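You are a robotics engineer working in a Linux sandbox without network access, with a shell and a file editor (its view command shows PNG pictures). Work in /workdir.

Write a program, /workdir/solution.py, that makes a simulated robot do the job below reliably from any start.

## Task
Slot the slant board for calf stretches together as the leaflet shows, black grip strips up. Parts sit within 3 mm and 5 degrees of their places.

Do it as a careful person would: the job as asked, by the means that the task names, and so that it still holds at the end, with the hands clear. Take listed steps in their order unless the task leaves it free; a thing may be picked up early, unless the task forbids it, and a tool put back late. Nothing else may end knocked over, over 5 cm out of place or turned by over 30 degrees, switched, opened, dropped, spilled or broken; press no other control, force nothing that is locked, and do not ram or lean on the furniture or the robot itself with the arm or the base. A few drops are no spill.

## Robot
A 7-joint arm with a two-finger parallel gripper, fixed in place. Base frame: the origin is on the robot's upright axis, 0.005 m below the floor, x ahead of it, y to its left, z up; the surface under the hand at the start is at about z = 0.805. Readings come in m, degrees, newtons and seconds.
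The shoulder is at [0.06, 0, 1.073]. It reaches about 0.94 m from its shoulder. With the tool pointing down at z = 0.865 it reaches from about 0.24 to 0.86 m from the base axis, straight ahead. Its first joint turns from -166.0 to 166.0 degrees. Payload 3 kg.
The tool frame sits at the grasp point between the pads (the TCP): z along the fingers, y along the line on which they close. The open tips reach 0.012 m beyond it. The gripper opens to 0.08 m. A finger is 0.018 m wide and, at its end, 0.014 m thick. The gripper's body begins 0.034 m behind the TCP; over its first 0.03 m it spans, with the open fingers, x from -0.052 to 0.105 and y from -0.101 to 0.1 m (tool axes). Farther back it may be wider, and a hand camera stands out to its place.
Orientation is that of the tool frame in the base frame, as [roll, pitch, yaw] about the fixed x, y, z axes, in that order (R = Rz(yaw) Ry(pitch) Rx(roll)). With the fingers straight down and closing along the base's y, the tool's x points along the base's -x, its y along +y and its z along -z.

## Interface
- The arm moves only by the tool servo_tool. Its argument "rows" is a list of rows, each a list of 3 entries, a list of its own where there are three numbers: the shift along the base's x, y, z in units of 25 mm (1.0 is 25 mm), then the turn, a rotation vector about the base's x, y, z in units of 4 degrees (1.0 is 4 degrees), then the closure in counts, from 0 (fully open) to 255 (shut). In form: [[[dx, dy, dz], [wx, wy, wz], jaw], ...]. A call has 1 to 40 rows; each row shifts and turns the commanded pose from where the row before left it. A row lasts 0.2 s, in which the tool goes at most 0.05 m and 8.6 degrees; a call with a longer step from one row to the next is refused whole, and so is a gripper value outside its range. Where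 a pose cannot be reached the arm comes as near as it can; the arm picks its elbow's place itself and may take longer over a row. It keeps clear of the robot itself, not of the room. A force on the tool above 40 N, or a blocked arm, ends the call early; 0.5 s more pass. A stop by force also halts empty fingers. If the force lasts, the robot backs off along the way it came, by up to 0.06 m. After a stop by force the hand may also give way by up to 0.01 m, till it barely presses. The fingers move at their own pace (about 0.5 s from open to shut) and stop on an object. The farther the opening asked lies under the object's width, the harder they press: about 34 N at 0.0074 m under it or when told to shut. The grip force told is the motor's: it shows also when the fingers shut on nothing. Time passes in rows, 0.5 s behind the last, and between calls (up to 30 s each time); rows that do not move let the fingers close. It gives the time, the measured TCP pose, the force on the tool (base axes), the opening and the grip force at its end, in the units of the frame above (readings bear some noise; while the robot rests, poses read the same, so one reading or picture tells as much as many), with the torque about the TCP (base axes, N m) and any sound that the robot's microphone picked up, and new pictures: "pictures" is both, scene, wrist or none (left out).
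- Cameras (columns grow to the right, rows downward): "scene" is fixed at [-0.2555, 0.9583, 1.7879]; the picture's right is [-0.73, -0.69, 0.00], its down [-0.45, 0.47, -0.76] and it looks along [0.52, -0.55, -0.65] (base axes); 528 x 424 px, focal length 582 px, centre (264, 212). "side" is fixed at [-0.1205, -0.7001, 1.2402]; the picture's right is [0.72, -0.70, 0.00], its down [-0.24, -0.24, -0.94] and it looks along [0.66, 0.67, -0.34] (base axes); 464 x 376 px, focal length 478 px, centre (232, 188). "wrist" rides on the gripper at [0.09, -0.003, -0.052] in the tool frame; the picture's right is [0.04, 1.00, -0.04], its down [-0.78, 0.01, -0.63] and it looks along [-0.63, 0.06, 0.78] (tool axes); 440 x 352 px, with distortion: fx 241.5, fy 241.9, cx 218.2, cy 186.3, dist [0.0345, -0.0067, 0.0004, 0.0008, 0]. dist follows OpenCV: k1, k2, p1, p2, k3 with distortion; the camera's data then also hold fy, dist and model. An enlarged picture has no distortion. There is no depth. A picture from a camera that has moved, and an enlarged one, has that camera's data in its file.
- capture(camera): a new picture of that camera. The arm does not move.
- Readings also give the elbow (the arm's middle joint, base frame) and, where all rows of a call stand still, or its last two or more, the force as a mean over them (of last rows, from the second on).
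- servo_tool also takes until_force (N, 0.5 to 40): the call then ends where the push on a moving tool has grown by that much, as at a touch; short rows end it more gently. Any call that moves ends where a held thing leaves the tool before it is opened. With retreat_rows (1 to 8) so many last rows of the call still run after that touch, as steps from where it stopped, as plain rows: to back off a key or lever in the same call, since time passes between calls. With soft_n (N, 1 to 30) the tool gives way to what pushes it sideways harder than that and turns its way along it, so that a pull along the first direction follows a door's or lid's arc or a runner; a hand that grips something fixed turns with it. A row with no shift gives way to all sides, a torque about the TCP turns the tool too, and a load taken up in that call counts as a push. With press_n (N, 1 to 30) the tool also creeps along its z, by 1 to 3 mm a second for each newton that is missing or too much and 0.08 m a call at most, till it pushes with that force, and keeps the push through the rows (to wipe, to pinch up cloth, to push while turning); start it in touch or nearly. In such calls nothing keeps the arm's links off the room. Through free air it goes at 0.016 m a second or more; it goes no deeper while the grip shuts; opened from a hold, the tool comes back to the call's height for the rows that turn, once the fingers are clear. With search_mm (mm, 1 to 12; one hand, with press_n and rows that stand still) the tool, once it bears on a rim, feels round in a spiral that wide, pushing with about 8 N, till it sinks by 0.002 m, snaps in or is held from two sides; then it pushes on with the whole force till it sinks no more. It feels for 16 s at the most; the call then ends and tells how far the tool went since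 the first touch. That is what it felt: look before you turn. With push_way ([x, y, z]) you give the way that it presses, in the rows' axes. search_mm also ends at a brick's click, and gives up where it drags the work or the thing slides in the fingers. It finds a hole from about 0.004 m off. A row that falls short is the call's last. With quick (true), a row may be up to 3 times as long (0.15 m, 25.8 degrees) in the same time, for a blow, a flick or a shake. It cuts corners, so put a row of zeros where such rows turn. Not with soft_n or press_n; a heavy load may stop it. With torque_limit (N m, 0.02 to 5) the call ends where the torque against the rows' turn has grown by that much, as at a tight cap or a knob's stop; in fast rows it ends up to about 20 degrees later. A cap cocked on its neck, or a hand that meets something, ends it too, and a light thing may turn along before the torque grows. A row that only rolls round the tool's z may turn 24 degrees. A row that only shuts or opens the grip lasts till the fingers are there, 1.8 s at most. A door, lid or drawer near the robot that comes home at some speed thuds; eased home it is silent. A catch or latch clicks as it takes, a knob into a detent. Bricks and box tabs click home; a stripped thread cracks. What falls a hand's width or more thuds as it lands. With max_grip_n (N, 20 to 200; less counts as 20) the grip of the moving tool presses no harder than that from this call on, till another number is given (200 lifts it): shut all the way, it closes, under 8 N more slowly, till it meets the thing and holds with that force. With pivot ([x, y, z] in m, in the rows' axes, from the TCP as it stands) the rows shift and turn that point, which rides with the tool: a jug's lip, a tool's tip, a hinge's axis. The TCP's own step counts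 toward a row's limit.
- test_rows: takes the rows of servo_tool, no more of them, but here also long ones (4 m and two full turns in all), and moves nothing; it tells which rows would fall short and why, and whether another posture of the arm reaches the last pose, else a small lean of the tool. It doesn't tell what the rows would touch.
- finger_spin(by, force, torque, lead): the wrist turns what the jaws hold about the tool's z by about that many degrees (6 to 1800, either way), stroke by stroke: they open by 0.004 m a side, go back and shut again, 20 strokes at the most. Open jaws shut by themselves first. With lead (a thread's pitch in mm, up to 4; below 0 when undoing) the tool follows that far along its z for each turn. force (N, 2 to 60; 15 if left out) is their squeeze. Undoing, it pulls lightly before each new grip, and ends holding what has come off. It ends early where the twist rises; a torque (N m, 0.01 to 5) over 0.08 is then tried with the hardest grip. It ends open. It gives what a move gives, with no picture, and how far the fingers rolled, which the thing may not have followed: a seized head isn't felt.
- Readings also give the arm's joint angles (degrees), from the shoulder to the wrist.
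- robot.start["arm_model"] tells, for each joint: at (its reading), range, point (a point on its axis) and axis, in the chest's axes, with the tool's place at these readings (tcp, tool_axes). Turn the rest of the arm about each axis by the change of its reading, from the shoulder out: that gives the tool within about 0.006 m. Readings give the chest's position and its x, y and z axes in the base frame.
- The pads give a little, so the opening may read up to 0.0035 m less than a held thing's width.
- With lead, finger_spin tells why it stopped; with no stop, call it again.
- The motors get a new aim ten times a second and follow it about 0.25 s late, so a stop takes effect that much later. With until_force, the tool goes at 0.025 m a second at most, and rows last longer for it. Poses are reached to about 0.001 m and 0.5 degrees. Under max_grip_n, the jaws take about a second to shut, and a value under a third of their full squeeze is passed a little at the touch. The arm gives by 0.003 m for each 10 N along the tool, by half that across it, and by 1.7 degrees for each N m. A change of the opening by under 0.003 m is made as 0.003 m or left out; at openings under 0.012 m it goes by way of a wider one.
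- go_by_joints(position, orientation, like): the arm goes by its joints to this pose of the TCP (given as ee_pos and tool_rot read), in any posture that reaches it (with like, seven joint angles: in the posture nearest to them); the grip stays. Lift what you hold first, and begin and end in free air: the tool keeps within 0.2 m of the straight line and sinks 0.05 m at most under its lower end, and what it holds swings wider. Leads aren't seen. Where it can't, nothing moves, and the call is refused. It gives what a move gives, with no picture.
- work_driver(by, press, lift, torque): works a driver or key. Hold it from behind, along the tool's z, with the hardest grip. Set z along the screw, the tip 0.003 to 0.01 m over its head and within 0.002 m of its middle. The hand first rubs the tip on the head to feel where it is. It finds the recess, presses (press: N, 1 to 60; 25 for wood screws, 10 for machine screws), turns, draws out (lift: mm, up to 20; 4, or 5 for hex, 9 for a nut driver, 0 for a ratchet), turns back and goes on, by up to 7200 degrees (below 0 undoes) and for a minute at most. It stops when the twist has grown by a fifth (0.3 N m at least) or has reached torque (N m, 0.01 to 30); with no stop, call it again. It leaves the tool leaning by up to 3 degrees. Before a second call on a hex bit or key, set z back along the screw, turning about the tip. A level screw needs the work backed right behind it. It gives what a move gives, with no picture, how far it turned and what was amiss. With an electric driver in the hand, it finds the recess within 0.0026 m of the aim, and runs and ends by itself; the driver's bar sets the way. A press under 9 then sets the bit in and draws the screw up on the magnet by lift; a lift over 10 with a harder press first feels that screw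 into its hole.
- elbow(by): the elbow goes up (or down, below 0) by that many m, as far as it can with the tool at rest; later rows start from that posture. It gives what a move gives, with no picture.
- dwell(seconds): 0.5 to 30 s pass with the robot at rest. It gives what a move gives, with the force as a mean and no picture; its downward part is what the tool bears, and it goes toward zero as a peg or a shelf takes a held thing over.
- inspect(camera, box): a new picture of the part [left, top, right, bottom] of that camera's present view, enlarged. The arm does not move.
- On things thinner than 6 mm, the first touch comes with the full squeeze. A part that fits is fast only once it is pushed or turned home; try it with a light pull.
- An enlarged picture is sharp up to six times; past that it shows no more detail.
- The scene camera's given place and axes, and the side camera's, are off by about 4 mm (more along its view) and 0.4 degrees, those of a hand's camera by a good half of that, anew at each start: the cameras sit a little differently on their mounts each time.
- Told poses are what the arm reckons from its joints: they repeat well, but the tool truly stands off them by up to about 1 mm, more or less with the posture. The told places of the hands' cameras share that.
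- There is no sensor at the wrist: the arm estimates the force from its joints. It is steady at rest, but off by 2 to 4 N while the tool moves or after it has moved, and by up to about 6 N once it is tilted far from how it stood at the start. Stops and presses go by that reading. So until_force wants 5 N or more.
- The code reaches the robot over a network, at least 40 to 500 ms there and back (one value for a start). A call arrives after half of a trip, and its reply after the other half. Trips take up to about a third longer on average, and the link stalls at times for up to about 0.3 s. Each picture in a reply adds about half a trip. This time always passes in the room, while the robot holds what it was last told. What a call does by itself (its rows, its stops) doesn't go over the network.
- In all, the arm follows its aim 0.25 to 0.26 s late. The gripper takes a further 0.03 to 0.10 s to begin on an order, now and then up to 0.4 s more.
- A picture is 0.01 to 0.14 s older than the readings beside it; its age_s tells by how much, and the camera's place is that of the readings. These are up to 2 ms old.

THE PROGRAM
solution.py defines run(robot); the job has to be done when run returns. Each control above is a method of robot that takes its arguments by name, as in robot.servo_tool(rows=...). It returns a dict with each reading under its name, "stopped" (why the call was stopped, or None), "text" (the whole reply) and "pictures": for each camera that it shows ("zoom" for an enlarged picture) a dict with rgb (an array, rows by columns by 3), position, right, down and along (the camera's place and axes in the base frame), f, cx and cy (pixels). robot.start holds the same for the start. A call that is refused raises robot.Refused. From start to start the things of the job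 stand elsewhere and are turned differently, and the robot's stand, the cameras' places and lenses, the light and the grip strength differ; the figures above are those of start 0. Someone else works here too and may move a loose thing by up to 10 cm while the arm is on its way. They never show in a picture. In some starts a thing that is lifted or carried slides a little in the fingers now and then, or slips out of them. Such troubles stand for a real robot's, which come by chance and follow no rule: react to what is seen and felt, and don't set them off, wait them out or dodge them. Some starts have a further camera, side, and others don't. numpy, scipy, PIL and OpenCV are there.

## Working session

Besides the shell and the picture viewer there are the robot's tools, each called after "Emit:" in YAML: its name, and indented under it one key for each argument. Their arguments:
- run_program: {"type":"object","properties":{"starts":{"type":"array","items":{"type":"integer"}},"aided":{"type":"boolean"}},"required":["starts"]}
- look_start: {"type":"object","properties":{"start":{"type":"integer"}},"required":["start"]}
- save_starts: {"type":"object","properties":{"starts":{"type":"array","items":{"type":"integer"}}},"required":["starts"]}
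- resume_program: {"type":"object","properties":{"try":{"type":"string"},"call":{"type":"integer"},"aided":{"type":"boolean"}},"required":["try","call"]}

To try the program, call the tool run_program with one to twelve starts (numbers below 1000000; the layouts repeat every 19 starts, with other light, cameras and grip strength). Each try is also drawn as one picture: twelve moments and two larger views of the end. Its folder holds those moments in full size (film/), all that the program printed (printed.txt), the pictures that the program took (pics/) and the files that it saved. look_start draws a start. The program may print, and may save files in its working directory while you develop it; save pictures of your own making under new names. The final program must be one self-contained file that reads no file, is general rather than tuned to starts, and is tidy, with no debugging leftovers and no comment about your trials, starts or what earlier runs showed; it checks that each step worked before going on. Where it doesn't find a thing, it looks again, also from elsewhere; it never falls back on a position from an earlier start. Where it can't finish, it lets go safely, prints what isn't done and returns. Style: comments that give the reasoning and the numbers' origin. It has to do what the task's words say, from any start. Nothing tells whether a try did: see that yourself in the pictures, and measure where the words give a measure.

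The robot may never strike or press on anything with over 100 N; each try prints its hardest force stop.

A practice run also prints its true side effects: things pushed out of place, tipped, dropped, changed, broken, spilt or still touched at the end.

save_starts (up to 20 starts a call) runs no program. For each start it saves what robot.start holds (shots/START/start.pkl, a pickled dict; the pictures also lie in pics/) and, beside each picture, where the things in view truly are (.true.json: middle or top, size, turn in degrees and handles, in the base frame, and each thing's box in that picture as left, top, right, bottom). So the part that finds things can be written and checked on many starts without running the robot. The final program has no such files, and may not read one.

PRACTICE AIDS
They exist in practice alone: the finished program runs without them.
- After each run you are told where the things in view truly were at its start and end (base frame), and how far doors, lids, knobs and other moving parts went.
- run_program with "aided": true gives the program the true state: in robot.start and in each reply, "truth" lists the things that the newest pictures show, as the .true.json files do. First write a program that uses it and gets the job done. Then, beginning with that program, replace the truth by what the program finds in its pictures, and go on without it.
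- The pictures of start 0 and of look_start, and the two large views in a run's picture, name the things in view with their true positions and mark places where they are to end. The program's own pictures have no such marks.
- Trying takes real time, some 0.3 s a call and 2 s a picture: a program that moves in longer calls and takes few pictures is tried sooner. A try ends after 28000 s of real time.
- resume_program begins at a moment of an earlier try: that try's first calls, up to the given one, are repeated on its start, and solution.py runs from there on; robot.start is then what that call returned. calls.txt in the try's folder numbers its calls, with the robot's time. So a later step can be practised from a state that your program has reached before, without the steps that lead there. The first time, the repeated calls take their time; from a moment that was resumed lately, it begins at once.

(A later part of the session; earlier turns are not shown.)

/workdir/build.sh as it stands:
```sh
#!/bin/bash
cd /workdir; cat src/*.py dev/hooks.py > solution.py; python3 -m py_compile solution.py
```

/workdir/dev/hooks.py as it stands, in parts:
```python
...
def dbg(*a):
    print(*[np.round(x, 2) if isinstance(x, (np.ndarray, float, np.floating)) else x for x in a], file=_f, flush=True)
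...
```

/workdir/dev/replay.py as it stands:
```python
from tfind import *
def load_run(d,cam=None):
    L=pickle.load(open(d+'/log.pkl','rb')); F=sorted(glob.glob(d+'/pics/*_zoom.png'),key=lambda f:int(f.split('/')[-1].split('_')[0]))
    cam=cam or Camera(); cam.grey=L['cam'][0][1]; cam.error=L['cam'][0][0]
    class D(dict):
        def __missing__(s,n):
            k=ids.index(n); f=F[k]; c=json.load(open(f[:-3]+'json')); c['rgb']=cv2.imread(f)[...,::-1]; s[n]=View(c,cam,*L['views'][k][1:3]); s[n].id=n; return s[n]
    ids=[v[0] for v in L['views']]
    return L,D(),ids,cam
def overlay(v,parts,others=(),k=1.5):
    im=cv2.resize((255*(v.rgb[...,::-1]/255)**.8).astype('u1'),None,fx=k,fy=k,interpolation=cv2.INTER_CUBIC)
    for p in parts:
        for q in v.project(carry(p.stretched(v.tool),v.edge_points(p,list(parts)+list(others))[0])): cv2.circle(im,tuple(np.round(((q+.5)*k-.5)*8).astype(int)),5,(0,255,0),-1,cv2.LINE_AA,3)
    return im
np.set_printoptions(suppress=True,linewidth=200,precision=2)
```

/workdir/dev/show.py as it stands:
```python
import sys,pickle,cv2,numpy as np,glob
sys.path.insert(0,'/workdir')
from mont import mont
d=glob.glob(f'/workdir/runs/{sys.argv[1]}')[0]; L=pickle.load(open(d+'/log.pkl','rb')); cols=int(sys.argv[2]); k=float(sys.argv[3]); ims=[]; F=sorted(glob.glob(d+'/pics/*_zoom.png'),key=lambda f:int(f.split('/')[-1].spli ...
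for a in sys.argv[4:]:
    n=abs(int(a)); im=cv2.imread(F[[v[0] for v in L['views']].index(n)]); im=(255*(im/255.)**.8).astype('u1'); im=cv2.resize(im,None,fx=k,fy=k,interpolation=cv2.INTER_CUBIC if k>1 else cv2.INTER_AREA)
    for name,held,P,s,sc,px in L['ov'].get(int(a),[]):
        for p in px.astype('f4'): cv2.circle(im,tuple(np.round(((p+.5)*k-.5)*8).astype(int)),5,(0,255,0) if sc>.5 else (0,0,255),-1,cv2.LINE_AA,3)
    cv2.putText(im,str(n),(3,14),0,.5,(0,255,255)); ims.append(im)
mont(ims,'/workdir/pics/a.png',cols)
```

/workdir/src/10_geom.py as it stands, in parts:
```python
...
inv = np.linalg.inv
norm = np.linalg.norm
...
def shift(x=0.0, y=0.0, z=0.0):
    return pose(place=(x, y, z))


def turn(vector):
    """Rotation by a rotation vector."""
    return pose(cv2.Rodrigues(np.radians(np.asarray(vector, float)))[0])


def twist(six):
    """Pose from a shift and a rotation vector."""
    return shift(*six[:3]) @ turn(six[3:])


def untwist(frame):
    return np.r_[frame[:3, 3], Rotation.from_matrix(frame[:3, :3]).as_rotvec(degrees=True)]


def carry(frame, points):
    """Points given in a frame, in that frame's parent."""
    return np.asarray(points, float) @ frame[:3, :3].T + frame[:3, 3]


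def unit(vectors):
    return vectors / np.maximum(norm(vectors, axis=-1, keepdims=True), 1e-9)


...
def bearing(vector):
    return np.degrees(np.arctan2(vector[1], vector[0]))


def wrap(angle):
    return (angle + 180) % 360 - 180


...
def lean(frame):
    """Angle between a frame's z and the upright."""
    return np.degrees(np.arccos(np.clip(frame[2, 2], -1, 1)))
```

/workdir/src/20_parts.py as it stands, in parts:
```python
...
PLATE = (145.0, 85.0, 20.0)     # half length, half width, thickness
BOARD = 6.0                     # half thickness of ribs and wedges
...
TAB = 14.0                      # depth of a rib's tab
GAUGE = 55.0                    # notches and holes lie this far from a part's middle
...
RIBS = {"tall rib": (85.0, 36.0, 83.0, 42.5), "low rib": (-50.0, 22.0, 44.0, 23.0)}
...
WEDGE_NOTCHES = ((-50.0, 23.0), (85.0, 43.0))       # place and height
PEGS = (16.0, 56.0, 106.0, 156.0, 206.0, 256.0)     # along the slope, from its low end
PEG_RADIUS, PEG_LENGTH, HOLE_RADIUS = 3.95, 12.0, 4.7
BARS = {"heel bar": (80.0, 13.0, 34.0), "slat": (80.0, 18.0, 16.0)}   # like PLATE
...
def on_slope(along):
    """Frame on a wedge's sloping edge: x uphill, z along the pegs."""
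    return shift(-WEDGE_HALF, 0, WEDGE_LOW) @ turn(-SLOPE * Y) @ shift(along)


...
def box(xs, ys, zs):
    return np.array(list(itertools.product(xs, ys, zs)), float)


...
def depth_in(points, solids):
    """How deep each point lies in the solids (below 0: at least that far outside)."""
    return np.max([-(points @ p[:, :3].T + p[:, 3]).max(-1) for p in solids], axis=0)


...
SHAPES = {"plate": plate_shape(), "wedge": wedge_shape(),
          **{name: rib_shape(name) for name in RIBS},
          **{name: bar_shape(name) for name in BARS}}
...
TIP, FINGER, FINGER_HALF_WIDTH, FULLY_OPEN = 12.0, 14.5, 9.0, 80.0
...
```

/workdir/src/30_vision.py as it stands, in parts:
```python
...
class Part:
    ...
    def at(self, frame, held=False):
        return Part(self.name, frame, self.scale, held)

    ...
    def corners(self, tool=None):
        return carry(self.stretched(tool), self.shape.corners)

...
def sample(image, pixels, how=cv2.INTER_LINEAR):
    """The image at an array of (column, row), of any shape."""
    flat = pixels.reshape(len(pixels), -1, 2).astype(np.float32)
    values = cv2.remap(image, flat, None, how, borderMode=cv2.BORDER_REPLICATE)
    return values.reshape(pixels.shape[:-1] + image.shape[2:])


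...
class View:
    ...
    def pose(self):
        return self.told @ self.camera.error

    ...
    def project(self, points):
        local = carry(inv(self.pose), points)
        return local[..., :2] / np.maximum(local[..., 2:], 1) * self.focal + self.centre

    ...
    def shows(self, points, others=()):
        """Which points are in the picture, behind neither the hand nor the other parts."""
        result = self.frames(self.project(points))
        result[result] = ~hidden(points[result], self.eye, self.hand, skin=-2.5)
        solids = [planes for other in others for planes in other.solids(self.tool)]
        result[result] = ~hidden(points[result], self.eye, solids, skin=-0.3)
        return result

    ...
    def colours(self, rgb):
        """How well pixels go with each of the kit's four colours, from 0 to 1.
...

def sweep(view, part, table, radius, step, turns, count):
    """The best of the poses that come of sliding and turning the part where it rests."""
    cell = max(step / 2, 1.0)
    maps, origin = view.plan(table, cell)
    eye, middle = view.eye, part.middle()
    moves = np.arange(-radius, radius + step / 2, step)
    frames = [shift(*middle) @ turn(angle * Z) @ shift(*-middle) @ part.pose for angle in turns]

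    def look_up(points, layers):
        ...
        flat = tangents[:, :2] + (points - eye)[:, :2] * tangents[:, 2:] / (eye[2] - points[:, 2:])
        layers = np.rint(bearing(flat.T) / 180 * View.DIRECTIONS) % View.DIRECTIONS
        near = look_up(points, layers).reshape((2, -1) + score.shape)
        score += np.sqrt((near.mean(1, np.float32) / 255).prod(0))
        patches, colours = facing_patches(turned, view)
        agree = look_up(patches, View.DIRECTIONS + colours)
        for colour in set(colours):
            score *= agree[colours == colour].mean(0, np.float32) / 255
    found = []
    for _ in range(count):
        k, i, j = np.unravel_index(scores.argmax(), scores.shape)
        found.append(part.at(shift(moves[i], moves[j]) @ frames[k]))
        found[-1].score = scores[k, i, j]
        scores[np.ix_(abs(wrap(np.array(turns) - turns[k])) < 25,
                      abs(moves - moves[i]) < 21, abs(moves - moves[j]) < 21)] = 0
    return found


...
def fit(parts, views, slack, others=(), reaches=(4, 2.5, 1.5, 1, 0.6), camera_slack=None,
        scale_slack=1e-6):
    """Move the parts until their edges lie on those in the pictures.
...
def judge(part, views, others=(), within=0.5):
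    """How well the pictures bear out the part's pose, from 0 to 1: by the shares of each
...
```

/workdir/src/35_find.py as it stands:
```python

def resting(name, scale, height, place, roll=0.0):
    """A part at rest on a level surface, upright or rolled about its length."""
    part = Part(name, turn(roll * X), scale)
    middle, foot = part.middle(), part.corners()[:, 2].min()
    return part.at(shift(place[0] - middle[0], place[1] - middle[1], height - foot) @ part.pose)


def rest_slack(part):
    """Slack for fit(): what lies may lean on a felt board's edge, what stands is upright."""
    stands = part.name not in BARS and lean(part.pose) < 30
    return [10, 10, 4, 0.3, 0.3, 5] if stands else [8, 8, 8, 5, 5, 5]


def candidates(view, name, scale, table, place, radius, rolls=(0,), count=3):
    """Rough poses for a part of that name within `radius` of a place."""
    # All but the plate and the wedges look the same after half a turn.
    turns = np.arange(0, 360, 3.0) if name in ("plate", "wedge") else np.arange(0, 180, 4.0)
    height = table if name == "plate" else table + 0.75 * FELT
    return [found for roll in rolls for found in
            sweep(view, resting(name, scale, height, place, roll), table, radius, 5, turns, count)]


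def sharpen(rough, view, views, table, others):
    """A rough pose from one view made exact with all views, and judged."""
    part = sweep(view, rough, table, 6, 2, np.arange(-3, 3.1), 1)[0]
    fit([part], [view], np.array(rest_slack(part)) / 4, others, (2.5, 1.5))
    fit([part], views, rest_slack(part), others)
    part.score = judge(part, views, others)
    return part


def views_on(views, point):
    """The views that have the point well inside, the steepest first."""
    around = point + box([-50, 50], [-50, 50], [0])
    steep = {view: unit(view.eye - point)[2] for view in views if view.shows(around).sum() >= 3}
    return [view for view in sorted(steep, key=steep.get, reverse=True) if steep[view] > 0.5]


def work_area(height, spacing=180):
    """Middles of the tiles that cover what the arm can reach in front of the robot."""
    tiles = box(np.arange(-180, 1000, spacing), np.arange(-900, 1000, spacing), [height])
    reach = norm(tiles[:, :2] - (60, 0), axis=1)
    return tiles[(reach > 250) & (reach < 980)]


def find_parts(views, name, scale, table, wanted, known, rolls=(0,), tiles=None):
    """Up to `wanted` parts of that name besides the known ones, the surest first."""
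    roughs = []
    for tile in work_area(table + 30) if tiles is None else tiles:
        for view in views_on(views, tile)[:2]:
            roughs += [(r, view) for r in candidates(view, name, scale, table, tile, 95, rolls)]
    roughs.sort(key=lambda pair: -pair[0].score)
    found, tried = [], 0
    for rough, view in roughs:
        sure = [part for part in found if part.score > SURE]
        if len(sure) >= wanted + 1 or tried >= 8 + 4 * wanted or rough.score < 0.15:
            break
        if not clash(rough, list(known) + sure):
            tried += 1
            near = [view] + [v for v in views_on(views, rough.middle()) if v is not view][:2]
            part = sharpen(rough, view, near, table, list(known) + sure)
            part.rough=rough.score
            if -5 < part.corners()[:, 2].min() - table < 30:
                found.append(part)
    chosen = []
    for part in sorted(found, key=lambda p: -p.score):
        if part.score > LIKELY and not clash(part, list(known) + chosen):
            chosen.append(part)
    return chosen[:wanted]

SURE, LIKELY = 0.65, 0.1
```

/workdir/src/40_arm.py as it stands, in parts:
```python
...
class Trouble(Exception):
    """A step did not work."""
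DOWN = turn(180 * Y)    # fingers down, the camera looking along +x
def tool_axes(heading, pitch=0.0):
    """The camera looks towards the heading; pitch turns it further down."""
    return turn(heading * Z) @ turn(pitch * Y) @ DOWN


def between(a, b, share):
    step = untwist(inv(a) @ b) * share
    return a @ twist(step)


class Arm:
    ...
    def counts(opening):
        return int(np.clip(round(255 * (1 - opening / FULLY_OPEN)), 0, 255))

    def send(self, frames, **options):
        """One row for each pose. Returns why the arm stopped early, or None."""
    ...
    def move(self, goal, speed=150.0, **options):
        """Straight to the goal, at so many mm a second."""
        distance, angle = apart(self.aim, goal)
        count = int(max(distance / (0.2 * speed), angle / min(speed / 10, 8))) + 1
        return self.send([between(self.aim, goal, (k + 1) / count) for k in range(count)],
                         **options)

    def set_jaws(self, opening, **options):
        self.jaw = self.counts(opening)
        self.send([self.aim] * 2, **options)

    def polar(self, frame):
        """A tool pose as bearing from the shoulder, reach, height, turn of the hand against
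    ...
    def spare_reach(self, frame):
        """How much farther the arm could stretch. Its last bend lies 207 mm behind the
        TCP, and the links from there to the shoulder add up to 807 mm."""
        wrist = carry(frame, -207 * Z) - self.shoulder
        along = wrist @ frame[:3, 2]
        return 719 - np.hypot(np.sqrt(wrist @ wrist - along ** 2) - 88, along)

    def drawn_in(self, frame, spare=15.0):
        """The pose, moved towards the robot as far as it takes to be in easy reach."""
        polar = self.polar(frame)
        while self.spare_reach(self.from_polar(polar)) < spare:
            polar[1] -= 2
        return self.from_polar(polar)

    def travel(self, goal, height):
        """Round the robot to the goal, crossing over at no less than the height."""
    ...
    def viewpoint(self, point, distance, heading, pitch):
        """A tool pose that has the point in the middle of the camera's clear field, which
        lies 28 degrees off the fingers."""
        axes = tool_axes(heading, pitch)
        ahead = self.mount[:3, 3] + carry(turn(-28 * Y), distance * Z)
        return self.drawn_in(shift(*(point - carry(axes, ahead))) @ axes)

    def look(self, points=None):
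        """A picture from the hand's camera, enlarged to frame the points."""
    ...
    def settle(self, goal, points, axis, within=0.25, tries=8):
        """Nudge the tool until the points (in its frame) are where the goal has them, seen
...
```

```bash
cd /workdir
python3 - <<'E'
p='src/40_arm.py'; s=open(p).read()
s=s.replace('''        return self.drawn_in(shift(*(point - carry(axes, ahead))) @ axes)
''','''        return self.leant_in(shift(*(point - carry(axes, ahead))) @ axes, point)

    def leant_in(self, frame, point, spare=20.0):
        """The pose, swung about the point towards the robot until it is in easy reach."""
        swing = turn(unit(np.cross(point - self.shoulder, Z)))
        for _ in range(45):
            if self.spare_reach(frame) < spare:
                frame = shift(*point) @ swing @ shift(*-point) @ frame
        return self.drawn_in(frame)
''')
s=s.replace('''    def set_jaws(''','''    def nudge(self, step, speed=25.0, **options):
        return self.move(shift(*step) @ self.aim, speed, **options)

    def lag(self, way):
        """How far the tool stays behind its aim. The arm is a spring: 3 mm are 10 N."""
        return (self.aim - self.pose)[:3, 3] @ way

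    def set_jaws(''')
s=s.replace('''    step = untwist(inv(a) @ b) * share
    return a @ twist(step)''','''    return a @ twist(untwist(inv(a) @ b) * share)''')
open(p,'w').write(s)
p='src/30_vision.py'; s=open(p).read()
s=s.replace("def sweep(view, part, table, radius, step, turns, count):","def sweep(view, part, table, radius, step, turns, count, others=()):")
s=s.replace('''    found = []
    for _ in range(count):''','''    spots = box(middle[0] + moves, middle[1] + moves, [part.corners()[:, 2].min() + 7])
    for other in others:
        scores *= (depth_in(spots, other.solids()) < -3).reshape(len(moves), -1)
    found = []
    for _ in range(count):''')
open(p,'w').write(s)
p='src/35_find.py'; s=open(p).read()
s=s.replace("radius, rolls=(0,), count=3):","radius, rolls, others):").replace('''    return [found for roll in rolls for found in
            sweep(view, resting(name, scale, height, place, roll), table, radius, 5, turns, count)]''','''    return [found for roll in rolls for found in
            sweep(view, resting(name, scale, height, place, roll), table, radius, 5, turns, 3,
                  others)]''')
s=s.replace('''        for view in views_on(views, tile)[:2]:
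            roughs += [(r, view) for r in candidates(view, name, scale, table, tile, 95, rolls)]''','''        for view in views_on(views, tile)[:3]:
            if has_colours(view, name, tile):
                roughs += [(rough, view) for rough in
                           candidates(view, name, scale, table, tile, 95, rolls, known)]''')
s=s.replace('''def work_area''','''def has_colours(view, name, tile):
    """Whether the part's main colour shows anywhere on the tile."""
    spread = np.arange(-100, 101, 4)
    pixels = view.project(tile + box(spread, spread, [0]))
    return view.colours(sample(view.rgb, pixels))[SHAPES[name].colours[-1]].sum() > 40


def work_area''')
s=s.replace('''    """The views that have the point well inside, the steepest first."""
    around = point + box([-50, 50], [-50, 50], [0])
    steep = {view: unit(view.eye - point)[2] for view in views if view.shows(around).sum() >= 3}
    return [view for view in sorted(steep, key=steep.get, reverse=True) if steep[view] > 0.5]''','''    """The views that show the point's surroundings, the fullest and steepest first."""
    around = point + box([-120, -40, 40, 120], [-120, -40, 40, 120], [0])
    worth = {view: unit(view.eye - point)[2] * view.shows(around).mean() for view in views}
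    return [view for view in sorted(worth, key=worth.get, reverse=True) if worth[view] > 0.4]''')
s=s.replace('''    fit([part], [view], np.array(rest_slack(part)) / 4, others, (2.5, 1.5))
    fit([part], views, rest_slack(part), others)''','''    if part.name == "plate":
        fit([part], views, rest_slack(part), others, (8, 5, 3, 2, 1), scale_slack=0.05)
    else:
        fit([part], [view], np.array(rest_slack(part)) / 4, others, (2.5, 1.5))
        fit([part], views, rest_slack(part), others)''').replace("[10, 10, 4, 0.3, 0.3, 5]","[10, 10, 8, 0.3, 0.3, 5]")
s=s.replace("len(sure) >= wanted + 1","len(sure) >= wanted").replace("            part.rough=rough.score\n","").replace("if -5 < part","if -20 < part")
s=s.replace("\nSURE, LIKELY = 0.65, 0.1\n","")
s=s.replace("\ndef resting","\n# Scores of judge(): true parts get 0.6 to 0.95, look-alikes in the room about half of that.\nSURE, LIKELY = 0.65, 0.45\n\n\ndef resting")
open(p,'w').write(s)
E
cat > src/45_plan.py <<'E'

# --------------------------------------------------------------------------------------
# Where the parts go, and how they are gripped.
# --------------------------------------------------------------------------------------

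def leaflet(scale, near_side):
    """Steps 2 to 6 of the leaflet: each part's name and pose in the plate's frame.

    The tall rib goes first, because beside the low one it is in the hand's way. The slats
    go from the heel bar upwards, so the uphill finger always has room."""
    steps = [(name, shift(x) @ turn(90 * Z)) for name, (x, *_) in RIBS.items()]
    steps += [("wedge", shift(y=side * GAUGE)) for side in (near_side, -near_side)]
    for name, along in zip(["heel bar"] + ["slat"] * 5, PEGS):
        steps.append((name, on_slope(along) @ shift(z=BARS[name][2]) @ turn(90 * Z)))
    return [(name, pose(frame[:3, :3], frame[:3, 3] * scale)) for name, frame in steps]


def twins(name, frame):
    """The poses in which a part looks and fits the same."""
    return [frame] if name == "wedge" else [frame, frame @ turn(180 * Z)]


def grip_width(part):
    return 2 * part.scale * (BARS[part.name][1] if part.name in BARS else BOARD)


def grip_base(part):
    """Frame on the part's top edge above its centre of mass, so that it hangs level."""
    if part.name == "wedge":
        frame = on_slope(160)
    else:
        frame = shift(z=RIBS[part.name][2] if part.name in RIBS else 0)
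    return pose(frame[:3, :3], frame[:3, 3] * part.scale)


def hand_points(opening, camera_x):
    """Points all over the hand's underside, camera included, in the tool's frame."""
    points = [box(np.linspace(-30, 30, 5), np.linspace(-102, 102, 35), [-34, -55]),
              box(camera_x + np.linspace(-22, 22, 5), np.linspace(-22, 22, 8), [-42])]
    for out, z in ((0, TIP), (FINGER / 2, TIP), (FINGER, TIP), (FINGER, TIP - 10),
                   (FINGER, TIP - 19), (21, -16), (27, -24)):
        points.append(box([-FINGER_HALF_WIDTH, 0, FINGER_HALF_WIDTH],
                          [-opening / 2 - out, opening / 2 + out], [z]))
    return np.concatenate(points)


def entry_tilt(below, scale, depth):
    """How a slat, gripped `depth` below its top, gets onto its pegs: the angle by which it
    leans uphill, and the height of its underside above the slope when it is let go.

    The gap to the part below is narrower than a finger (9 mm at the heel bar, 14 mm at a
    slat). Leaning lifts the downhill finger over that part while the pegs' tips are already
    in the holes. This takes the lean that gets them in deepest."""
    _, half, height = np.multiply(BARS["slat"], scale)
    _, their_half, their_height = np.multiply(BARS[below], scale)
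    wall = scale * (PEGS[1] - PEGS[0] if below == "heel bar" else PEGS[2] - PEGS[1]) - their_half
    angles = np.arange(0.0, 31.0)
    cosine, sine = np.cos(np.radians(angles)), np.sin(np.radians(angles))
    out, up = half + FINGER + 1.5, height - depth       # the fingertip, opened a little
    over = their_height + 0.5 - out * sine - up * cosine
    beside = out * cosine - up * sine < wall - 0.5
    heights = np.maximum(half * sine, np.where(beside, 0, over))
    return angles[heights.argmin()], heights.min()

E
cat > src/50_job.py <<'E'

class Job:
    def __init__(self, robot):
        self.arm = Arm(robot)
        self.plate = self.held = None
        self.built, self.loose = [], []
        # A first guess, good to about 15 mm: the desk is 270 mm below the shoulder.
        self.table, self.scale = self.arm.shoulder[2] - 270, 1.0

    def others(self, part=None):
        parts = [self.plate, self.held] + self.built + self.loose
        return [other for other in parts if other is not None and other is not part]

    def go(self, goal):
        """Cross over to a pose, with the hand and what it holds above all parts."""
        arm = self.arm
        hang = TIP
        if self.held:
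            hang = max(tool[2, 3] - self.held.corners(tool)[:, 2].min() for tool in (arm.aim, goal))
        arm.travel(goal, self.table + 205 + hang)

    # ---- finding the parts ---------------------------------------------------------

    def pictures_of(self, points, distance):
        """Look straight down at each point in turn, from the nearer end of the list."""
        arm, views = self.arm, []
        if norm(points[0] - arm.pose[:3, 3]) > norm(points[-1] - arm.pose[:3, 3]):
            points = points[::-1]
        for point in points:
            self.go(arm.viewpoint(point, distance, bearing(point - arm.shoulder), 20))
            views.append(arm.look(point + box([-220, 220], [-220, 220], [0])))
        return views

    def find_plate(self):
        arm = self.arm
        arc = [carry(shift(*arm.shoulder[:2]) @ turn(azimuth * Z), [500, 0, self.table])
               for azimuth in range(-20, 81, 25)]
        views = self.pictures_of(arc, 520)
        arm.camera.grey = np.median([view.rgb.mean() for view in views])
        tiles = [tile for tile in work_area(self.table) if norm(tile - arm.shoulder) < 800]
        plates = []
        for scale in (1.0, 0.94, 1.06):
            plates += find_parts(views, "plate", scale, self.table, 1, [], tiles=tiles)
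            if plates and plates[-1].score > SURE:
                break
        self.plate = max(plates, key=lambda p: p.score)
        dbg('plates', [(round(p.score, 2), p.pose[:3, 3].round(), p.scale) for p in plates])

    def calibrate(self):
        """Views of the plate from all round give its pose, the kit's scale and the error in
        the camera's told pose; a touch ties the camera's height to the fingertips."""
        arm, plate = self.arm, self.plate
        azimuth = bearing(plate.pose[:3, 3] - arm.shoulder)
        views = []
        for x, distance, hand, pitch in ((0, 400, 0, 30), (0, 330, -80, 10), (-70, 190, 0, 15),
                                         (70, 190, 0, 15), (0, 330, 0, -10), (0, 260, 90, 15),
                                         (0, 330, 170, 0)):
            goal = arm.viewpoint(carry(plate.pose, x * X), distance, azimuth + hand, pitch)
            arm.travel(goal, self.table + 205 if distance > 200 else 0)
            views.append(arm.look(plate.corners()))
        slack = [10, 10, 15, 0.1, 0.1, 3]
        fit([plate], views, slack, reaches=(8, 5), scale_slack=0.05)
        fit([plate], views, slack, reaches=(5, 3, 2, 1, 0.6), scale_slack=0.05,
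            camera_slack=[2.5, 2.5, 5, 0.3, 0.3, 0.3])
        dbg('plate', judge(plate, views), untwist(plate.pose), plate.scale * 100, untwist(arm.camera.error))
        touch = shift(*carry(plate.pose, [15, 0, TIP])) @ self.facing(plate.pose @ turn(90 * Z))
        arm.jaw = arm.counts(0)
        self.go(shift(z=15) @ touch)
        arm.move(shift(z=-8) @ touch, 10, until_force=6)
        arm.nudge(-2 * Z)
        late = touch[2, 3] - arm.pose[2, 3]
        dbg('touch', late, arm.force)
        arm.nudge(40 * Z, 100)
        arm.jaw = arm.counts(FULLY_OPEN)
        arm.camera.error = shift(*(late * arm.mount[2, :3])) @ arm.camera.error
        fit([plate], views, slack, reaches=(1.5, 1, 0.6), scale_slack=0.05,
            camera_slack=[2, 1e-3, 1e-3, 0.3, 0.3, 0.3])
        dbg('plate', judge(plate, views), untwist(plate.pose), plate.scale * 100, untwist(arm.camera.error))
        self.scale = plate.scale
        self.table = plate.pose[2, 3] - PLATE[2] * plate.scale

    def facing(self, frame):
        """Tool axes, fingers down, with the camera on the robot's side along the frame's x."""
        way = frame[:3, 0] * np.sign(frame[:3, 0] @ (frame[:3, 3] - self.arm.shoulder))
        return tool_axes(bearing(way))

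    def survey(self, wanted):
        """Find the loose parts, which lie on the desk on both sides of the plate and behind it."""
        desk = shift(*self.plate.pose[:2, 3], self.table) @ self.facing(
            self.plate.pose @ turn(90 * Z)) @ DOWN
        spots = [(30, -540), (30, -380), (20, -220), (190, -90), (190, 0), (190, 90), (0, 240),
                 (0, 390), (0, 540)]
        views = self.pictures_of(carry(desk, [(x, y, 30) for x, y in spots]), 470)
        tiles = carry(desk, box([-120, 60, 240], np.arange(-630, 631, 180), [30]))
        self.loose = []
        for name in ("tall rib", "heel bar", "low rib", "slat", "wedge"):
            if name in wanted:
                self.loose += find_parts(views, name, self.scale, self.table, wanted.count(name),
                                         self.others(), tiles=tiles)
        for p in self.loose: dbg('found', p.name, p.score, p.middle(), bearing(p.pose[:3, 0]), lean(p.pose))

    def examine(self, part):
        """Two close looks at a loose part make its pose exact."""
        arm = self.arm
        heading = bearing(-self.choose_grip(part, 8)[0][:3, 0])
        views = []
        for side in (-1, 1):
            top = carry(part.pose, grip_base(part)[:3, 3])
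            goal = arm.viewpoint(top, 260 if part.name == "wedge" else 230, heading, 15)
            self.go(arm.leant_in(goal @ shift(y=55 * side), top))
            views.append(arm.look(part.corners()))
        before = part.pose
        fit([part], views, rest_slack(part), self.others(part))
        part.score = judge(part, views, self.others(part))
        dbg('examine', part.name, part.score, untwist(inv(before) @ part.pose), [v.id for v in views])

    # ---- picking up ----------------------------------------------------------------

    def choose_grip(self, part, depth):
        """The best tool pose and opening for taking the part from above."""
        arm, base = self.arm, part.pose @ grip_base(part)
        solids = [planes for other in self.others(part) for planes in other.solids()]
        options = []
        towards = np.sign(base[:3, 1] @ (base[:3, 3] - arm.shoulder))
        for flip, slide, pitch, roll in itertools.product(
                (0, 180), (0, -12, 12, -24, 24), (0, 10, -10, 20), (0, 2, 4, 6, 8, 11, 14)):
            tool = (base @ shift(slide, 0, TIP - depth) @ turn(towards * roll * X) @ turn(flip * Z)
                    @ turn(180 * X) @ turn(pitch * Y))
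            hand = arm.polar(tool)[3]
            if arm.spare_reach(tool) > 4 and -118 < hand < 195:
                cost = abs(slide) / 12 + abs(pitch) / 10 + roll / 2
                if part.name == "wedge":
                    cost += 3 * (flip != 0)
                else:
                    cost += abs(hand - 20) / 100
                options += [(cost + loss, tool, grip_width(part) + 2 * room)
                            for loss, room in ((0, 8), (0.2, 5), (0.6, 3), (1.5, 1.8))]
        for _, tool, opening in sorted(options, key=lambda option: option[0]):
            points = carry(tool, hand_points(opening, arm.mount[0, 3]))
            if depth_in(points, solids).max() < -1.2:
                return tool, opening
        raise Trouble(f"the hand can't get at the {part.name}")

    def pick(self, part, depth):
        arm = self.arm
        self.examine(part)
        tool, opening = self.choose_grip(part, depth)
        dbg('grip', untwist(inv(part.pose @ grip_base(part) @ turn(180 * X)) @ tool), opening, arm.spare_reach(tool), arm.polar(tool))
        arm.jaw = arm.counts(opening)
        self.go(arm.drawn_in(tool @ shift(z=-depth - 20), 2))
        before = part.pose
        view = arm.look(part.corners())
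        fit([part], [view], [1, 1, 0.3, 0.2, 0.2, 1], self.others(part), reaches=(2.5, 1.5, 1, 0.6))
        dbg('hover', judge(part, [view], self.others(part)), untwist(inv(before) @ part.pose), view.id)
        tool = part.pose @ inv(before) @ tool
        arm.move(tool @ shift(z=-depth - 5), 60)
        if arm.move(tool, 25, until_force=9):
            raise Trouble(f"the fingers met something at the {part.name}")
        arm.set_jaws(0)
        self.loose.remove(part)
        held = untwist(inv(turn(180 * X) @ turn(180 * Z * (tool[:3, 0] @ part.pose[:3, 0] < 0))))
        self.held = part.at(self.between_pads(inv(arm.pose) @ part.pose, part), held=True)
        self.check_hold()
        arm.move(arm.drawn_in(shift(z=30) @ arm.aim, 2), 60)
        self.check_hold()

    @staticmethod
    def between_pads(frame, part):
        """The nearest pose in the tool's frame that has the part's faces flat on the pads."""
        across = frame[:3, 1] * np.sign(frame[1, 1])
        frame = turn(np.degrees(np.cross(across, Y))) @ frame
        return shift(y=-frame[1, 3]) @ frame

    def check_hold(self):
        """Measure how the part sits in the fingers."""
        arm, held = self.arm, self.held
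        if abs(arm.opening - grip_width(held) + 1.5) > 3:
            raise Trouble(f"the {held.name} is not in the fingers")
        view = arm.look(carry(arm.pose, box([5, 88], [-20, 20], [-8])))
        before = held.pose
        fit([held], [view], [3, 1, 3, 0.5, 2, 0.5], reaches=(3, 2, 1, 0.6, 0.4))
        held.score = judge(held, [view])
        dbg('hold', held.score, untwist(inv(before @ grip_base(held)) @ held.pose @ grip_base(held)), 'abs', (held.pose @ grip_base(held))[:3, 3], np.degrees(held.pose[1, [0, 2]]), view.id)

    # ---- putting together ----------------------------------------------------------

    def measure_build(self, views, parts):
        """Update the poses of the plate and of the given parts on it."""
        before = self.plate.pose
        fit([self.plate], views, [5, 5, 1, 0.1, 0.1, 2], self.others(self.plate))
        for part in self.built:
            part.pose = self.plate.pose @ inv(before) @ part.pose
        dbg('build', judge(self.plate, views, self.others()), untwist(inv(before) @ self.plate.pose), [v.id for v in views])
        if parts:
            fit(parts, views, [1, 1, 0.7, 0.5, 0.3, 1], self.others(), reaches=(2, 1.2, 0.8, 0.6))
        for part in parts:
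            part.score = judge(part, views, self.others())
            dbg('  ', part.name, part.score, untwist(inv(self.plate.pose @ part.place) @ part.pose))

    def seat(self, name, place):
        """Where the part has to go, by the parts that carry it, and its mating points."""
        goal, scale = self.plate.pose @ place, self.scale
        if name in RIBS:
            return goal, box([-RIBS[name][1], RIBS[name][1]], [0], [-TAB]) * scale
        if name == "wedge":
            mates = np.array([(x, 0, z) for x, z in WEDGE_NOTCHES]) * scale
            carriers = [part for part in self.built if part.name in RIBS]
        else:
            mates = box([-GAUGE, GAUGE], [0], [-BARS[name][2]]) * scale
            carriers = [part for part in self.built if part.name == "wedge"]
        ideal, actual = carry(goal, mates), []
        for point in ideal:
            carrier = max(carriers, key=lambda part: depth_in(point, part.solids()))
            actual.append(carry(carrier.pose @ inv(self.plate.pose @ carrier.place), point))
        swing = wrap(bearing(actual[1] - actual[0]) - bearing(ideal[1] - ideal[0]))
        dbg('seat', (np.array(actual) - ideal) @ goal[:3, :3], swing)
        return shift(*np.mean(actual, 0)) @ turn(swing * Z) @ shift(*-ideal.mean(0)) @ goal, mates

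    def work_in(self, way):
        """With the part pressed lightly on a rim, circle until it drops in."""
        arm = self.arm
        side = unit(np.cross(way, arm.aim[:3, 0]))
        for radius in (1.2, 2.0, 2.8, 3.6):
            dbg('lag', arm.lag(way), arm.force)
            if arm.lag(way) < 1.3:
                return True
            centre = arm.aim
            arm.send([shift(*carry(turn(angle * way), radius * side)) @ centre
                      for angle in range(0, 361, 30)] + [centre])
        return arm.lag(way) < 1.3

    def place(self, place):
        arm, held, scale = self.arm, self.held, self.scale
        name = held.name
        place = min(twins(name, place), key=lambda frame: abs(
            arm.polar(self.plate.pose @ frame @ inv(held.pose))[3] - 20))
        carriers = [p for p in self.built if (p.name in RIBS if name == "wedge" else name in BARS and p.name == "wedge")]
        goal, mates = self.seat(name, place)
        above = {"wedge": 105, "tall rib": 40, "low rib": 75}.get(name, 60)
        views = []
        for side in (-1, 1):
            frame = shift(z=above) @ goal @ shift(y=40 * side) @ inv(held.pose)
            self.go(frame) if side < 0 else arm.move(frame)
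            views.append(arm.look(self.plate.corners()))
        self.check_hold()
        self.measure_build(views, carriers)
        goal, mates = self.seat(name, place)
        up = goal[:3, 2]
        tilt, stop = 0.0, 0.0
        if name == "slat":
            depth = TIP - held.pose[2, 3]
            tilt, stop = entry_tilt(self.built[-1].name, scale, depth)
            dbg('entry', depth, tilt, stop)
        middle = carry(goal, mates).mean(0)
        leaning = shift(*middle) @ turn(tilt * self.plate.pose[:3, 1]) @ shift(*-middle) @ goal
        gates = np.array({"wedge": [83, 44, 22], "tall rib": [TAB], "low rib": [TAB]}.get(name, [PEG_LENGTH])) * scale

        def tool(height):
            return shift(*(height * up)) @ leaning @ inv(held.pose)

        def height():
            return (carry(arm.pose @ held.pose, mates).mean(0) - middle) @ up

        arm.move(tool(gates[0] + 25))
        arm.move(tool(gates[0] + 8), 60)
        self.check_hold()
        for gate in gates:
            clear = gate + 1.5 + HOLE_RADIUS * np.sin(np.radians(tilt))
            arm.move(tool(clear), 20, until_force=10)
            arm.settle(tool(clear), carry(held.pose, mates), up, 0.3 if gate == gates[0] else 0.5)
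            dbg('settled', (carry(arm.pose @ held.pose, mates) - carry(goal, mates)) @ goal[:3, :3])
            arm.nudge(-(clear - max(gate - 3, stop - 1)) * up, 12)
            if name != "slat" and not self.work_in(-up):
                raise Trouble(f"the {name} does not go in")
            dbg('gate', gate, height())
        for _ in range(4):
            if height() < stop + 2.5:
                break
            arm.nudge(-(height() - stop - 1) * up, 15, until_force=10)
            if height() > stop + 2.5:
                arm.nudge(-3 * up, 12)
                self.work_in(-up)
        arm.nudge(-(height() - stop - arm.lag(-up) + (0.5 if name == "slat" else 3)) * up, 10)
        dbg('home', height(), stop, arm.force)
        arm.nudge(max(arm.lag(-up) - 0.5, 0) * up, 10)
        part = held.at(arm.pose @ held.pose)
        arm.set_jaws(grip_width(held) + (3 if name == "slat" else 10))
        self.held = None
        arm.move(arm.aim @ shift(z=-45), 50)
        part.place = place
        self.built.append(part)
        if name == "slat":
            view = arm.look(part.corners()); dbg('released', view.id)
            part.pose = goal
            press = goal @ shift(z=TIP) @ turn(180 * X) @ turn(180 * Z * (arm.pose[:3, 0] @ goal[:3, 0] < 0))
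            arm.jaw = arm.counts(0)
            arm.move(press @ shift(z=-30), 60)
            arm.move(press @ shift(z=2), 20, until_force=12)
            dbg('pressed', untwist(inv(press) @ arm.pose))
            arm.move(press @ shift(z=-45), 80)
        arm.jaw = arm.counts(FULLY_OPEN)
        top = carry(part.pose, grip_base(part)[:3, 3])
        views = []
        heading = bearing(-arm.pose[:3, 0])
        for side in (-1, 1):
            self.go(arm.viewpoint(top, 230, heading, 15) @ shift(y=55 * side))
            views.append(arm.look(self.plate.corners()))
        self.measure_build(views, [part])


def run(robot):
    job = Job(robot)
    job.find_plate()
    job.calibrate()
    near = -np.sign(job.plate.pose[:3, 1] @ (job.plate.pose[:3, 3] - job.arm.shoulder))
    steps = leaflet(job.scale, near)
    job.survey([name for name, _ in steps])
    try:
        for name, place in steps:
            dbg('=====', name)
            part = min((p for p in job.loose if p.name == name), key=lambda p: norm(p.middle() - job.plate.middle()))
            job.pick(part, 25 if name not in BARS else 16 if name == "heel bar" else 6.5 if job.built[-1].name == "heel bar" else 9)
            job.place(place)
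    except Trouble as trouble:
        print(trouble); dbg(trouble)
E
./build.sh
```

```text
(no output)
```

Emit:
run_program:
  starts: [0]
  aided: true

```text
start 0: the program ran to its end; ended at 352 s after 189 calls; force stops 0; side effects: sb side is still touched; picture: runs/008_start0/film.png
truly, at the start (base frame, m): base plate middle [0.5, 0.128, 0.816], turned -78.0 degrees; low cross rib middle [0.499, -0.103, 0.846], turned 99.0 degrees; tall cross rib middle [0.509, -0.17, 0.867], turned 99.0 degrees; wedge side middle [0.653, 0.158, 0.884], turned 98.0 degrees; wedge side middle [0.726, 0.168, 0.884], turned 98.0 degrees; heel bar middle [0.505, -0.254, 0.832], turned 76.0 degrees; tread slat middle [0.444, 0.531, 0.822], turned 90.0 degrees; tread slat middle [0.443, 0.47, 0.822], turned 83.0 degrees; tread slat middle [0.41, 0.38, 0.822], turned -102.0 degrees; tread slat middle [0.453, 0.637, 0.814], turned -86.0 degrees; tread slat middle [0.556, -0.426, 0.814], turned -78.0 degrees; rib board middle [0.515, -0.207, 0.817], turned -81.0 degrees; add key middle [0.703, -0.217, 0.864], slid to -0.0 (shut 0.0, open 0.002); start key middle [0.707, -0.257, 0.864], slid to -0.0 (shut 0.0, open 0.002); clear key middle [0.712, -0.296, 0.864], slid to -0.0 (shut 0.0, open 0.002); hold timer middle [0.702, -0.257, 0.834], turned -84.0 degrees
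truly, at the end (base frame, m): base plate middle [0.502, 0.128, 0.816], turned -78.0 degrees; low cross rib middle [0.491, 0.179, 0.844], turned 102.0 degrees; tall cross rib middle [0.52, 0.041, 0.865], turned 102.0 degrees; wedge side middle [0.653, 0.158, 0.884], turned 98.0 degrees; wedge side middle [0.443, 0.125, 0.919], turned -78.0 degrees; heel bar middle [0.505, -0.254, 0.832], turned 76.0 degrees; tread slat middle [0.444, 0.531, 0.822], turned 90.0 degrees; tread slat middle [0.443, 0.47, 0.822], turned 83.0 degrees; tread slat middle [0.41, 0.38, 0.822], turned -102.0 degrees; tread slat middle [0.453, 0.637, 0.814], turned -86.0 degrees; tread slat middle [0.556, -0.426, 0.814], turned -78.0 degrees; middle bench drawer middle [0.55, 0.124, 0.674], slid to 0.0359 (shut 0.0, open 0.36); wedge board middle [0.69, 0.163, 0.818], turned -82.0 degrees; rib board middle [0.515, -0.207, 0.817], turned -81.0 degrees; tread board middle [0.45, 0.454, 0.809], turned -87.0 degrees; add key middle [0.703, -0.217, 0.864], slid to -0.0 (shut 0.0, open 0.002)
truly, parts that move: add key slides from 0 (shut) to 2 (open) mm: -0 at the start, -0 to -0 on the way, -0 at the end; start key slides from 0 (shut) to 2 (open) mm: -0 at the start, -0 to -0 on the way, -0 at the end; clear key slides from 0 (shut) to 2 (open) mm: -0 at the start, -0 to -0 on the way, -0 at the end; mat spray trigger turns from 0 (shut) to 20 (open) degrees: -0 at the start, -0 to -0 on the way, -0 at the end; middle bench drawer slides from 0 (shut) to 360 (open) mm: 35.9 at the start, 35.9 to 35.9 on the way, 35.9 at the end
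the wedge does not go in
```

```bash
cd /workdir; grep -v '^   #' runs/008_*/trace.txt | head -120
```

```text
plates [(np.float32(0.52), array([504., 132., 826.]), np.float64(1.0264854256877294)), (np.float32(0.58), array([485., 145., 827.]), np.float64(0.9047232313795218)), (np.float32(0.92), array([502., 128., 826.]), np.float64(1.0546132540171516))]
plate 0.9 [500.45 128.54 826.33   0.05  -0.1  -78.2 ] 105.24 [-0.59 -0.09  1.57  0.15  0.17 -0.08]
touch -0.26 [-0.9 -0.9  5.2]
plate 0.9 [500.47 128.54 826.48   0.05  -0.08 -78.2 ] 105.27 [-0.6   0.07  1.37  0.17  0.18 -0.09]
found tall rib 0.86 [ 509.58 -170.71  866.92] 9.17 0.23
found heel bar 0.89 [ 504.89 -254.17  831.79] 165.79 0.61
found low rib 0.64 [ 498.55 -102.92  845.23] 9.1 0.09
found slat 0.9 [442.65 470.5  823.55] 173.14 0.39
found slat 0.88 [410.1  380.32 821.81] 168.29 0.55
found slat 0.74 [443.97 531.8  823.36] -0.26 2.83
found slat 0.7 [ 556.68 -426.36  813.03] 11.96 1.49
found slat 0.63 [452.66 636.14 815.51] 4.95 1.93
found wedge 0.79 [726.45 168.37 884.33] 98.07 0.19
found wedge 0.48 [ 628.69 -212.65  884.45] 99.11 0.35
===== tall rib
examine tall rib 0.82 [-0.35  0.63  0.51  0.18  0.11 -0.03] [48, 50]
grip [  -0.    0.   13.   -0.    0. -180.] 28.63 324.35 [-20.77 480.5  905.48  29.92  -0.07   0.05   0.  ]
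hover 0.91 [-0.05 -0.29 -0.08 -0.05 -0.04 -0.02] 52
hold 0.6 [-3.58  0.09  1.23 -0.14  1.79  0.61] abs [  4.31   0.09 -14.22] [0.61 0.15] 56
hold 0.75 [ 1.43  0.08 -2.21 -0.18  0.18 -0.09] abs [  2.95   0.19 -11.97] [0.51 0.33] 58
hold 0.83 [ 1.36 -0.62  0.99  0.31 -2.75 -0.59] abs [  1.56  -0.42 -12.91] [-0.07  0.01] 63
build 0.95 [-0.09 -0.13  0.19 -0.01 -0.03 -0.01] [60, 62]
hold 0.82 [-0.15  0.44  0.54  0.04 -0.07  0.14] abs [  1.72   0.02 -13.45] [ 0.07 -0.03] 66
settled [[ 0.58  0.11 15.34]
 [ 0.58  0.07 15.53]]
lag 0.65 [ 0.  -1.1  1.2]
gate 14.74 11.73
lag 5.39 [-6.3 -2.1 11.7]
lag 5.29 [-7.9 -4.2 15.7]
lag 5.18 [-5.1 -2.5 13.9]
lag 4.88 [-5.5 -2.8 11.7]
home 2.03 0.0 [-5.6 -1.8 11. ]
build 0.9 [ 0.14  0.79 -0.14 -0.01 -0.05  0.15] [88, 90]
   tall rib 0.91 [ 0.25 -0.21  1.9   0.03 -0.17  0.07]
===== low rib
examine low rib 0.81 [ 0.19  0.27  0.75  0.06 -0.12  0.05] [92, 94]
grip [  -0.    0.   13.   -0.    0. -180.] 28.63 356.53 [-13.2  450.55 863.51  22.34   0.04  -0.03   0.  ]
hover 0.9 [-0.08  0.02 -0.05 -0.06 -0.    0.01] 96
hold 0.89 [-0.66  0.07  1.28 -0.07 -0.56 -0.07] abs [  1.29   0.07 -14.14] [-0.07  0.07] 100
hold 0.89 [ 0.1   0.17 -0.13  0.09 -0.06  0.12] abs [  1.18   0.24 -14.02] [ 0.05 -0.03] 102
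hold 0.82 [-0.45 -0.76  0.13  0.16 -0.68 -0.1 ] abs [  1.64  -0.52 -14.14] [-0.05 -0.18] 107
build 0.91 [ 0.51 -0.14  0.16 -0.02  0.01 -0.01] [104, 106]
hold 0.84 [-0.36  0.75  0.39 -0.21 -0.15 -0.04] abs [  2.01   0.23 -14.52] [-0.09  0.03] 110
settled [[ 0.23  0.1  16.09]
 [ 0.23  0.   16.21]]
lag 1.14 [-1.2 -0.6  0.9]
gate 14.74 12.85
lag 3.0 [-4.7  0.2  7.3]
lag 2.7 [-3.8 -1.7  7.1]
lag 2.3 [-4.9 -0.3  6.1]
lag 2.0 [-5.2 -1.4  5.1]
lag 0.0 [-7.7 -3.4 17. ]
lag 5.25 [-12.1  -5.3  29. ]
lag 5.25 [-12.6  -5.   28.8]
lag 5.15 [-12.7  -5.2  28.6]
lag 5.05 [-13.   -5.3  28.5]
lag -1.5 [-8.2 -4.3 28.4]
home -1.76 0.0 [-8.8 -4.  35.8]
build 0.74 [ 1.02  0.71  0.07 -0.04  0.23 -0.1 ] [139, 141]
   low rib 0.67 [ 0.69  0.12  0.12  0.12 -0.77  0.74]
===== wedge
examine wedge 0.86 [-0.64 -0.3   0.27 -0.34  0.08 -0.01] [143, 145]
grip [-0.  0. 13.  0.  0.  0.] 28.63 123.44 [ 16.26 690.34 895.65 -98.16  19.67  -2.98   0.  ]
hover 0.0 [-0.26  0.15  0.18  0.01 -0.04 -0.01] 147
hold 0.0 [ 0.78 -0.05 -0.15 -0.05  0.14  0.  ] abs [  0.66   0.05 -12.74] [ 0.01 -0.04] 151
hold 0.0 [ 0.1   0.16 -0.29 -0.06 -0.05  0.01] abs [  0.76  -0.11 -12.45] [ 0.02 -0.11] 153
seat [[ 0.67  0.37 -0.67]
 [ 0.31  0.11  1.72]] -0.1
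hold 0.0 [ 4.69  0.64  0.9  -0.13  0.38 -0.  ] abs [  5.45  -0.76 -13.32] [ 0.08 -0.23] 158
build 0.88 [-0.42 -0.55 -0.46  0.   -0.01  0.07] [155, 157]
   tall rib 0.87 [ 0.18  0.12  2.17 -0.11 -0.19 -0.07]
   low rib 0.78 [ 1.06  0.9   1.13 -0.09 -0.67  0.14]
seat [[-0.79  0.78  0.45]
 [-0.28  0.03  1.98]] -0.3
hold 0.0 [ 2.9  -0.81 -0.56  0.23 -0.1  -0.  ] abs [  8.35   0.06 -12.72] [ 0.   -0.01] 161
settled [[-0.35 -0.74 88.  ]
 [-0.57 -0.   89.39]]
lag 0.46 [-0.1 -1.3  0.6]
gate 87.37 85.0
settled [[-0.12  0.06 48.1 ]
 [-0.18  0.25 48.5 ]]
lag 2.58 [-2.3 -1.7  6.1]
lag 2.18 [-2.4 -0.1  4.8]
lag 1.28 [-1.7 -1.5  3.3]
gate 46.32 44.6
settled [[ 0.76  0.28 25.27]
 [ 0.81  0.39 24.92]]
lag 3.63 [-2.5 -4.1 18. ]
lag 2.83 [-0.7 -2.3 15.9]
lag 2.43 [-0.9 -2.7 16.4]
lag 2.13 [-1.7  0.  12.6]
the wedge does not go in
real 448.86 cpu 42.13
```

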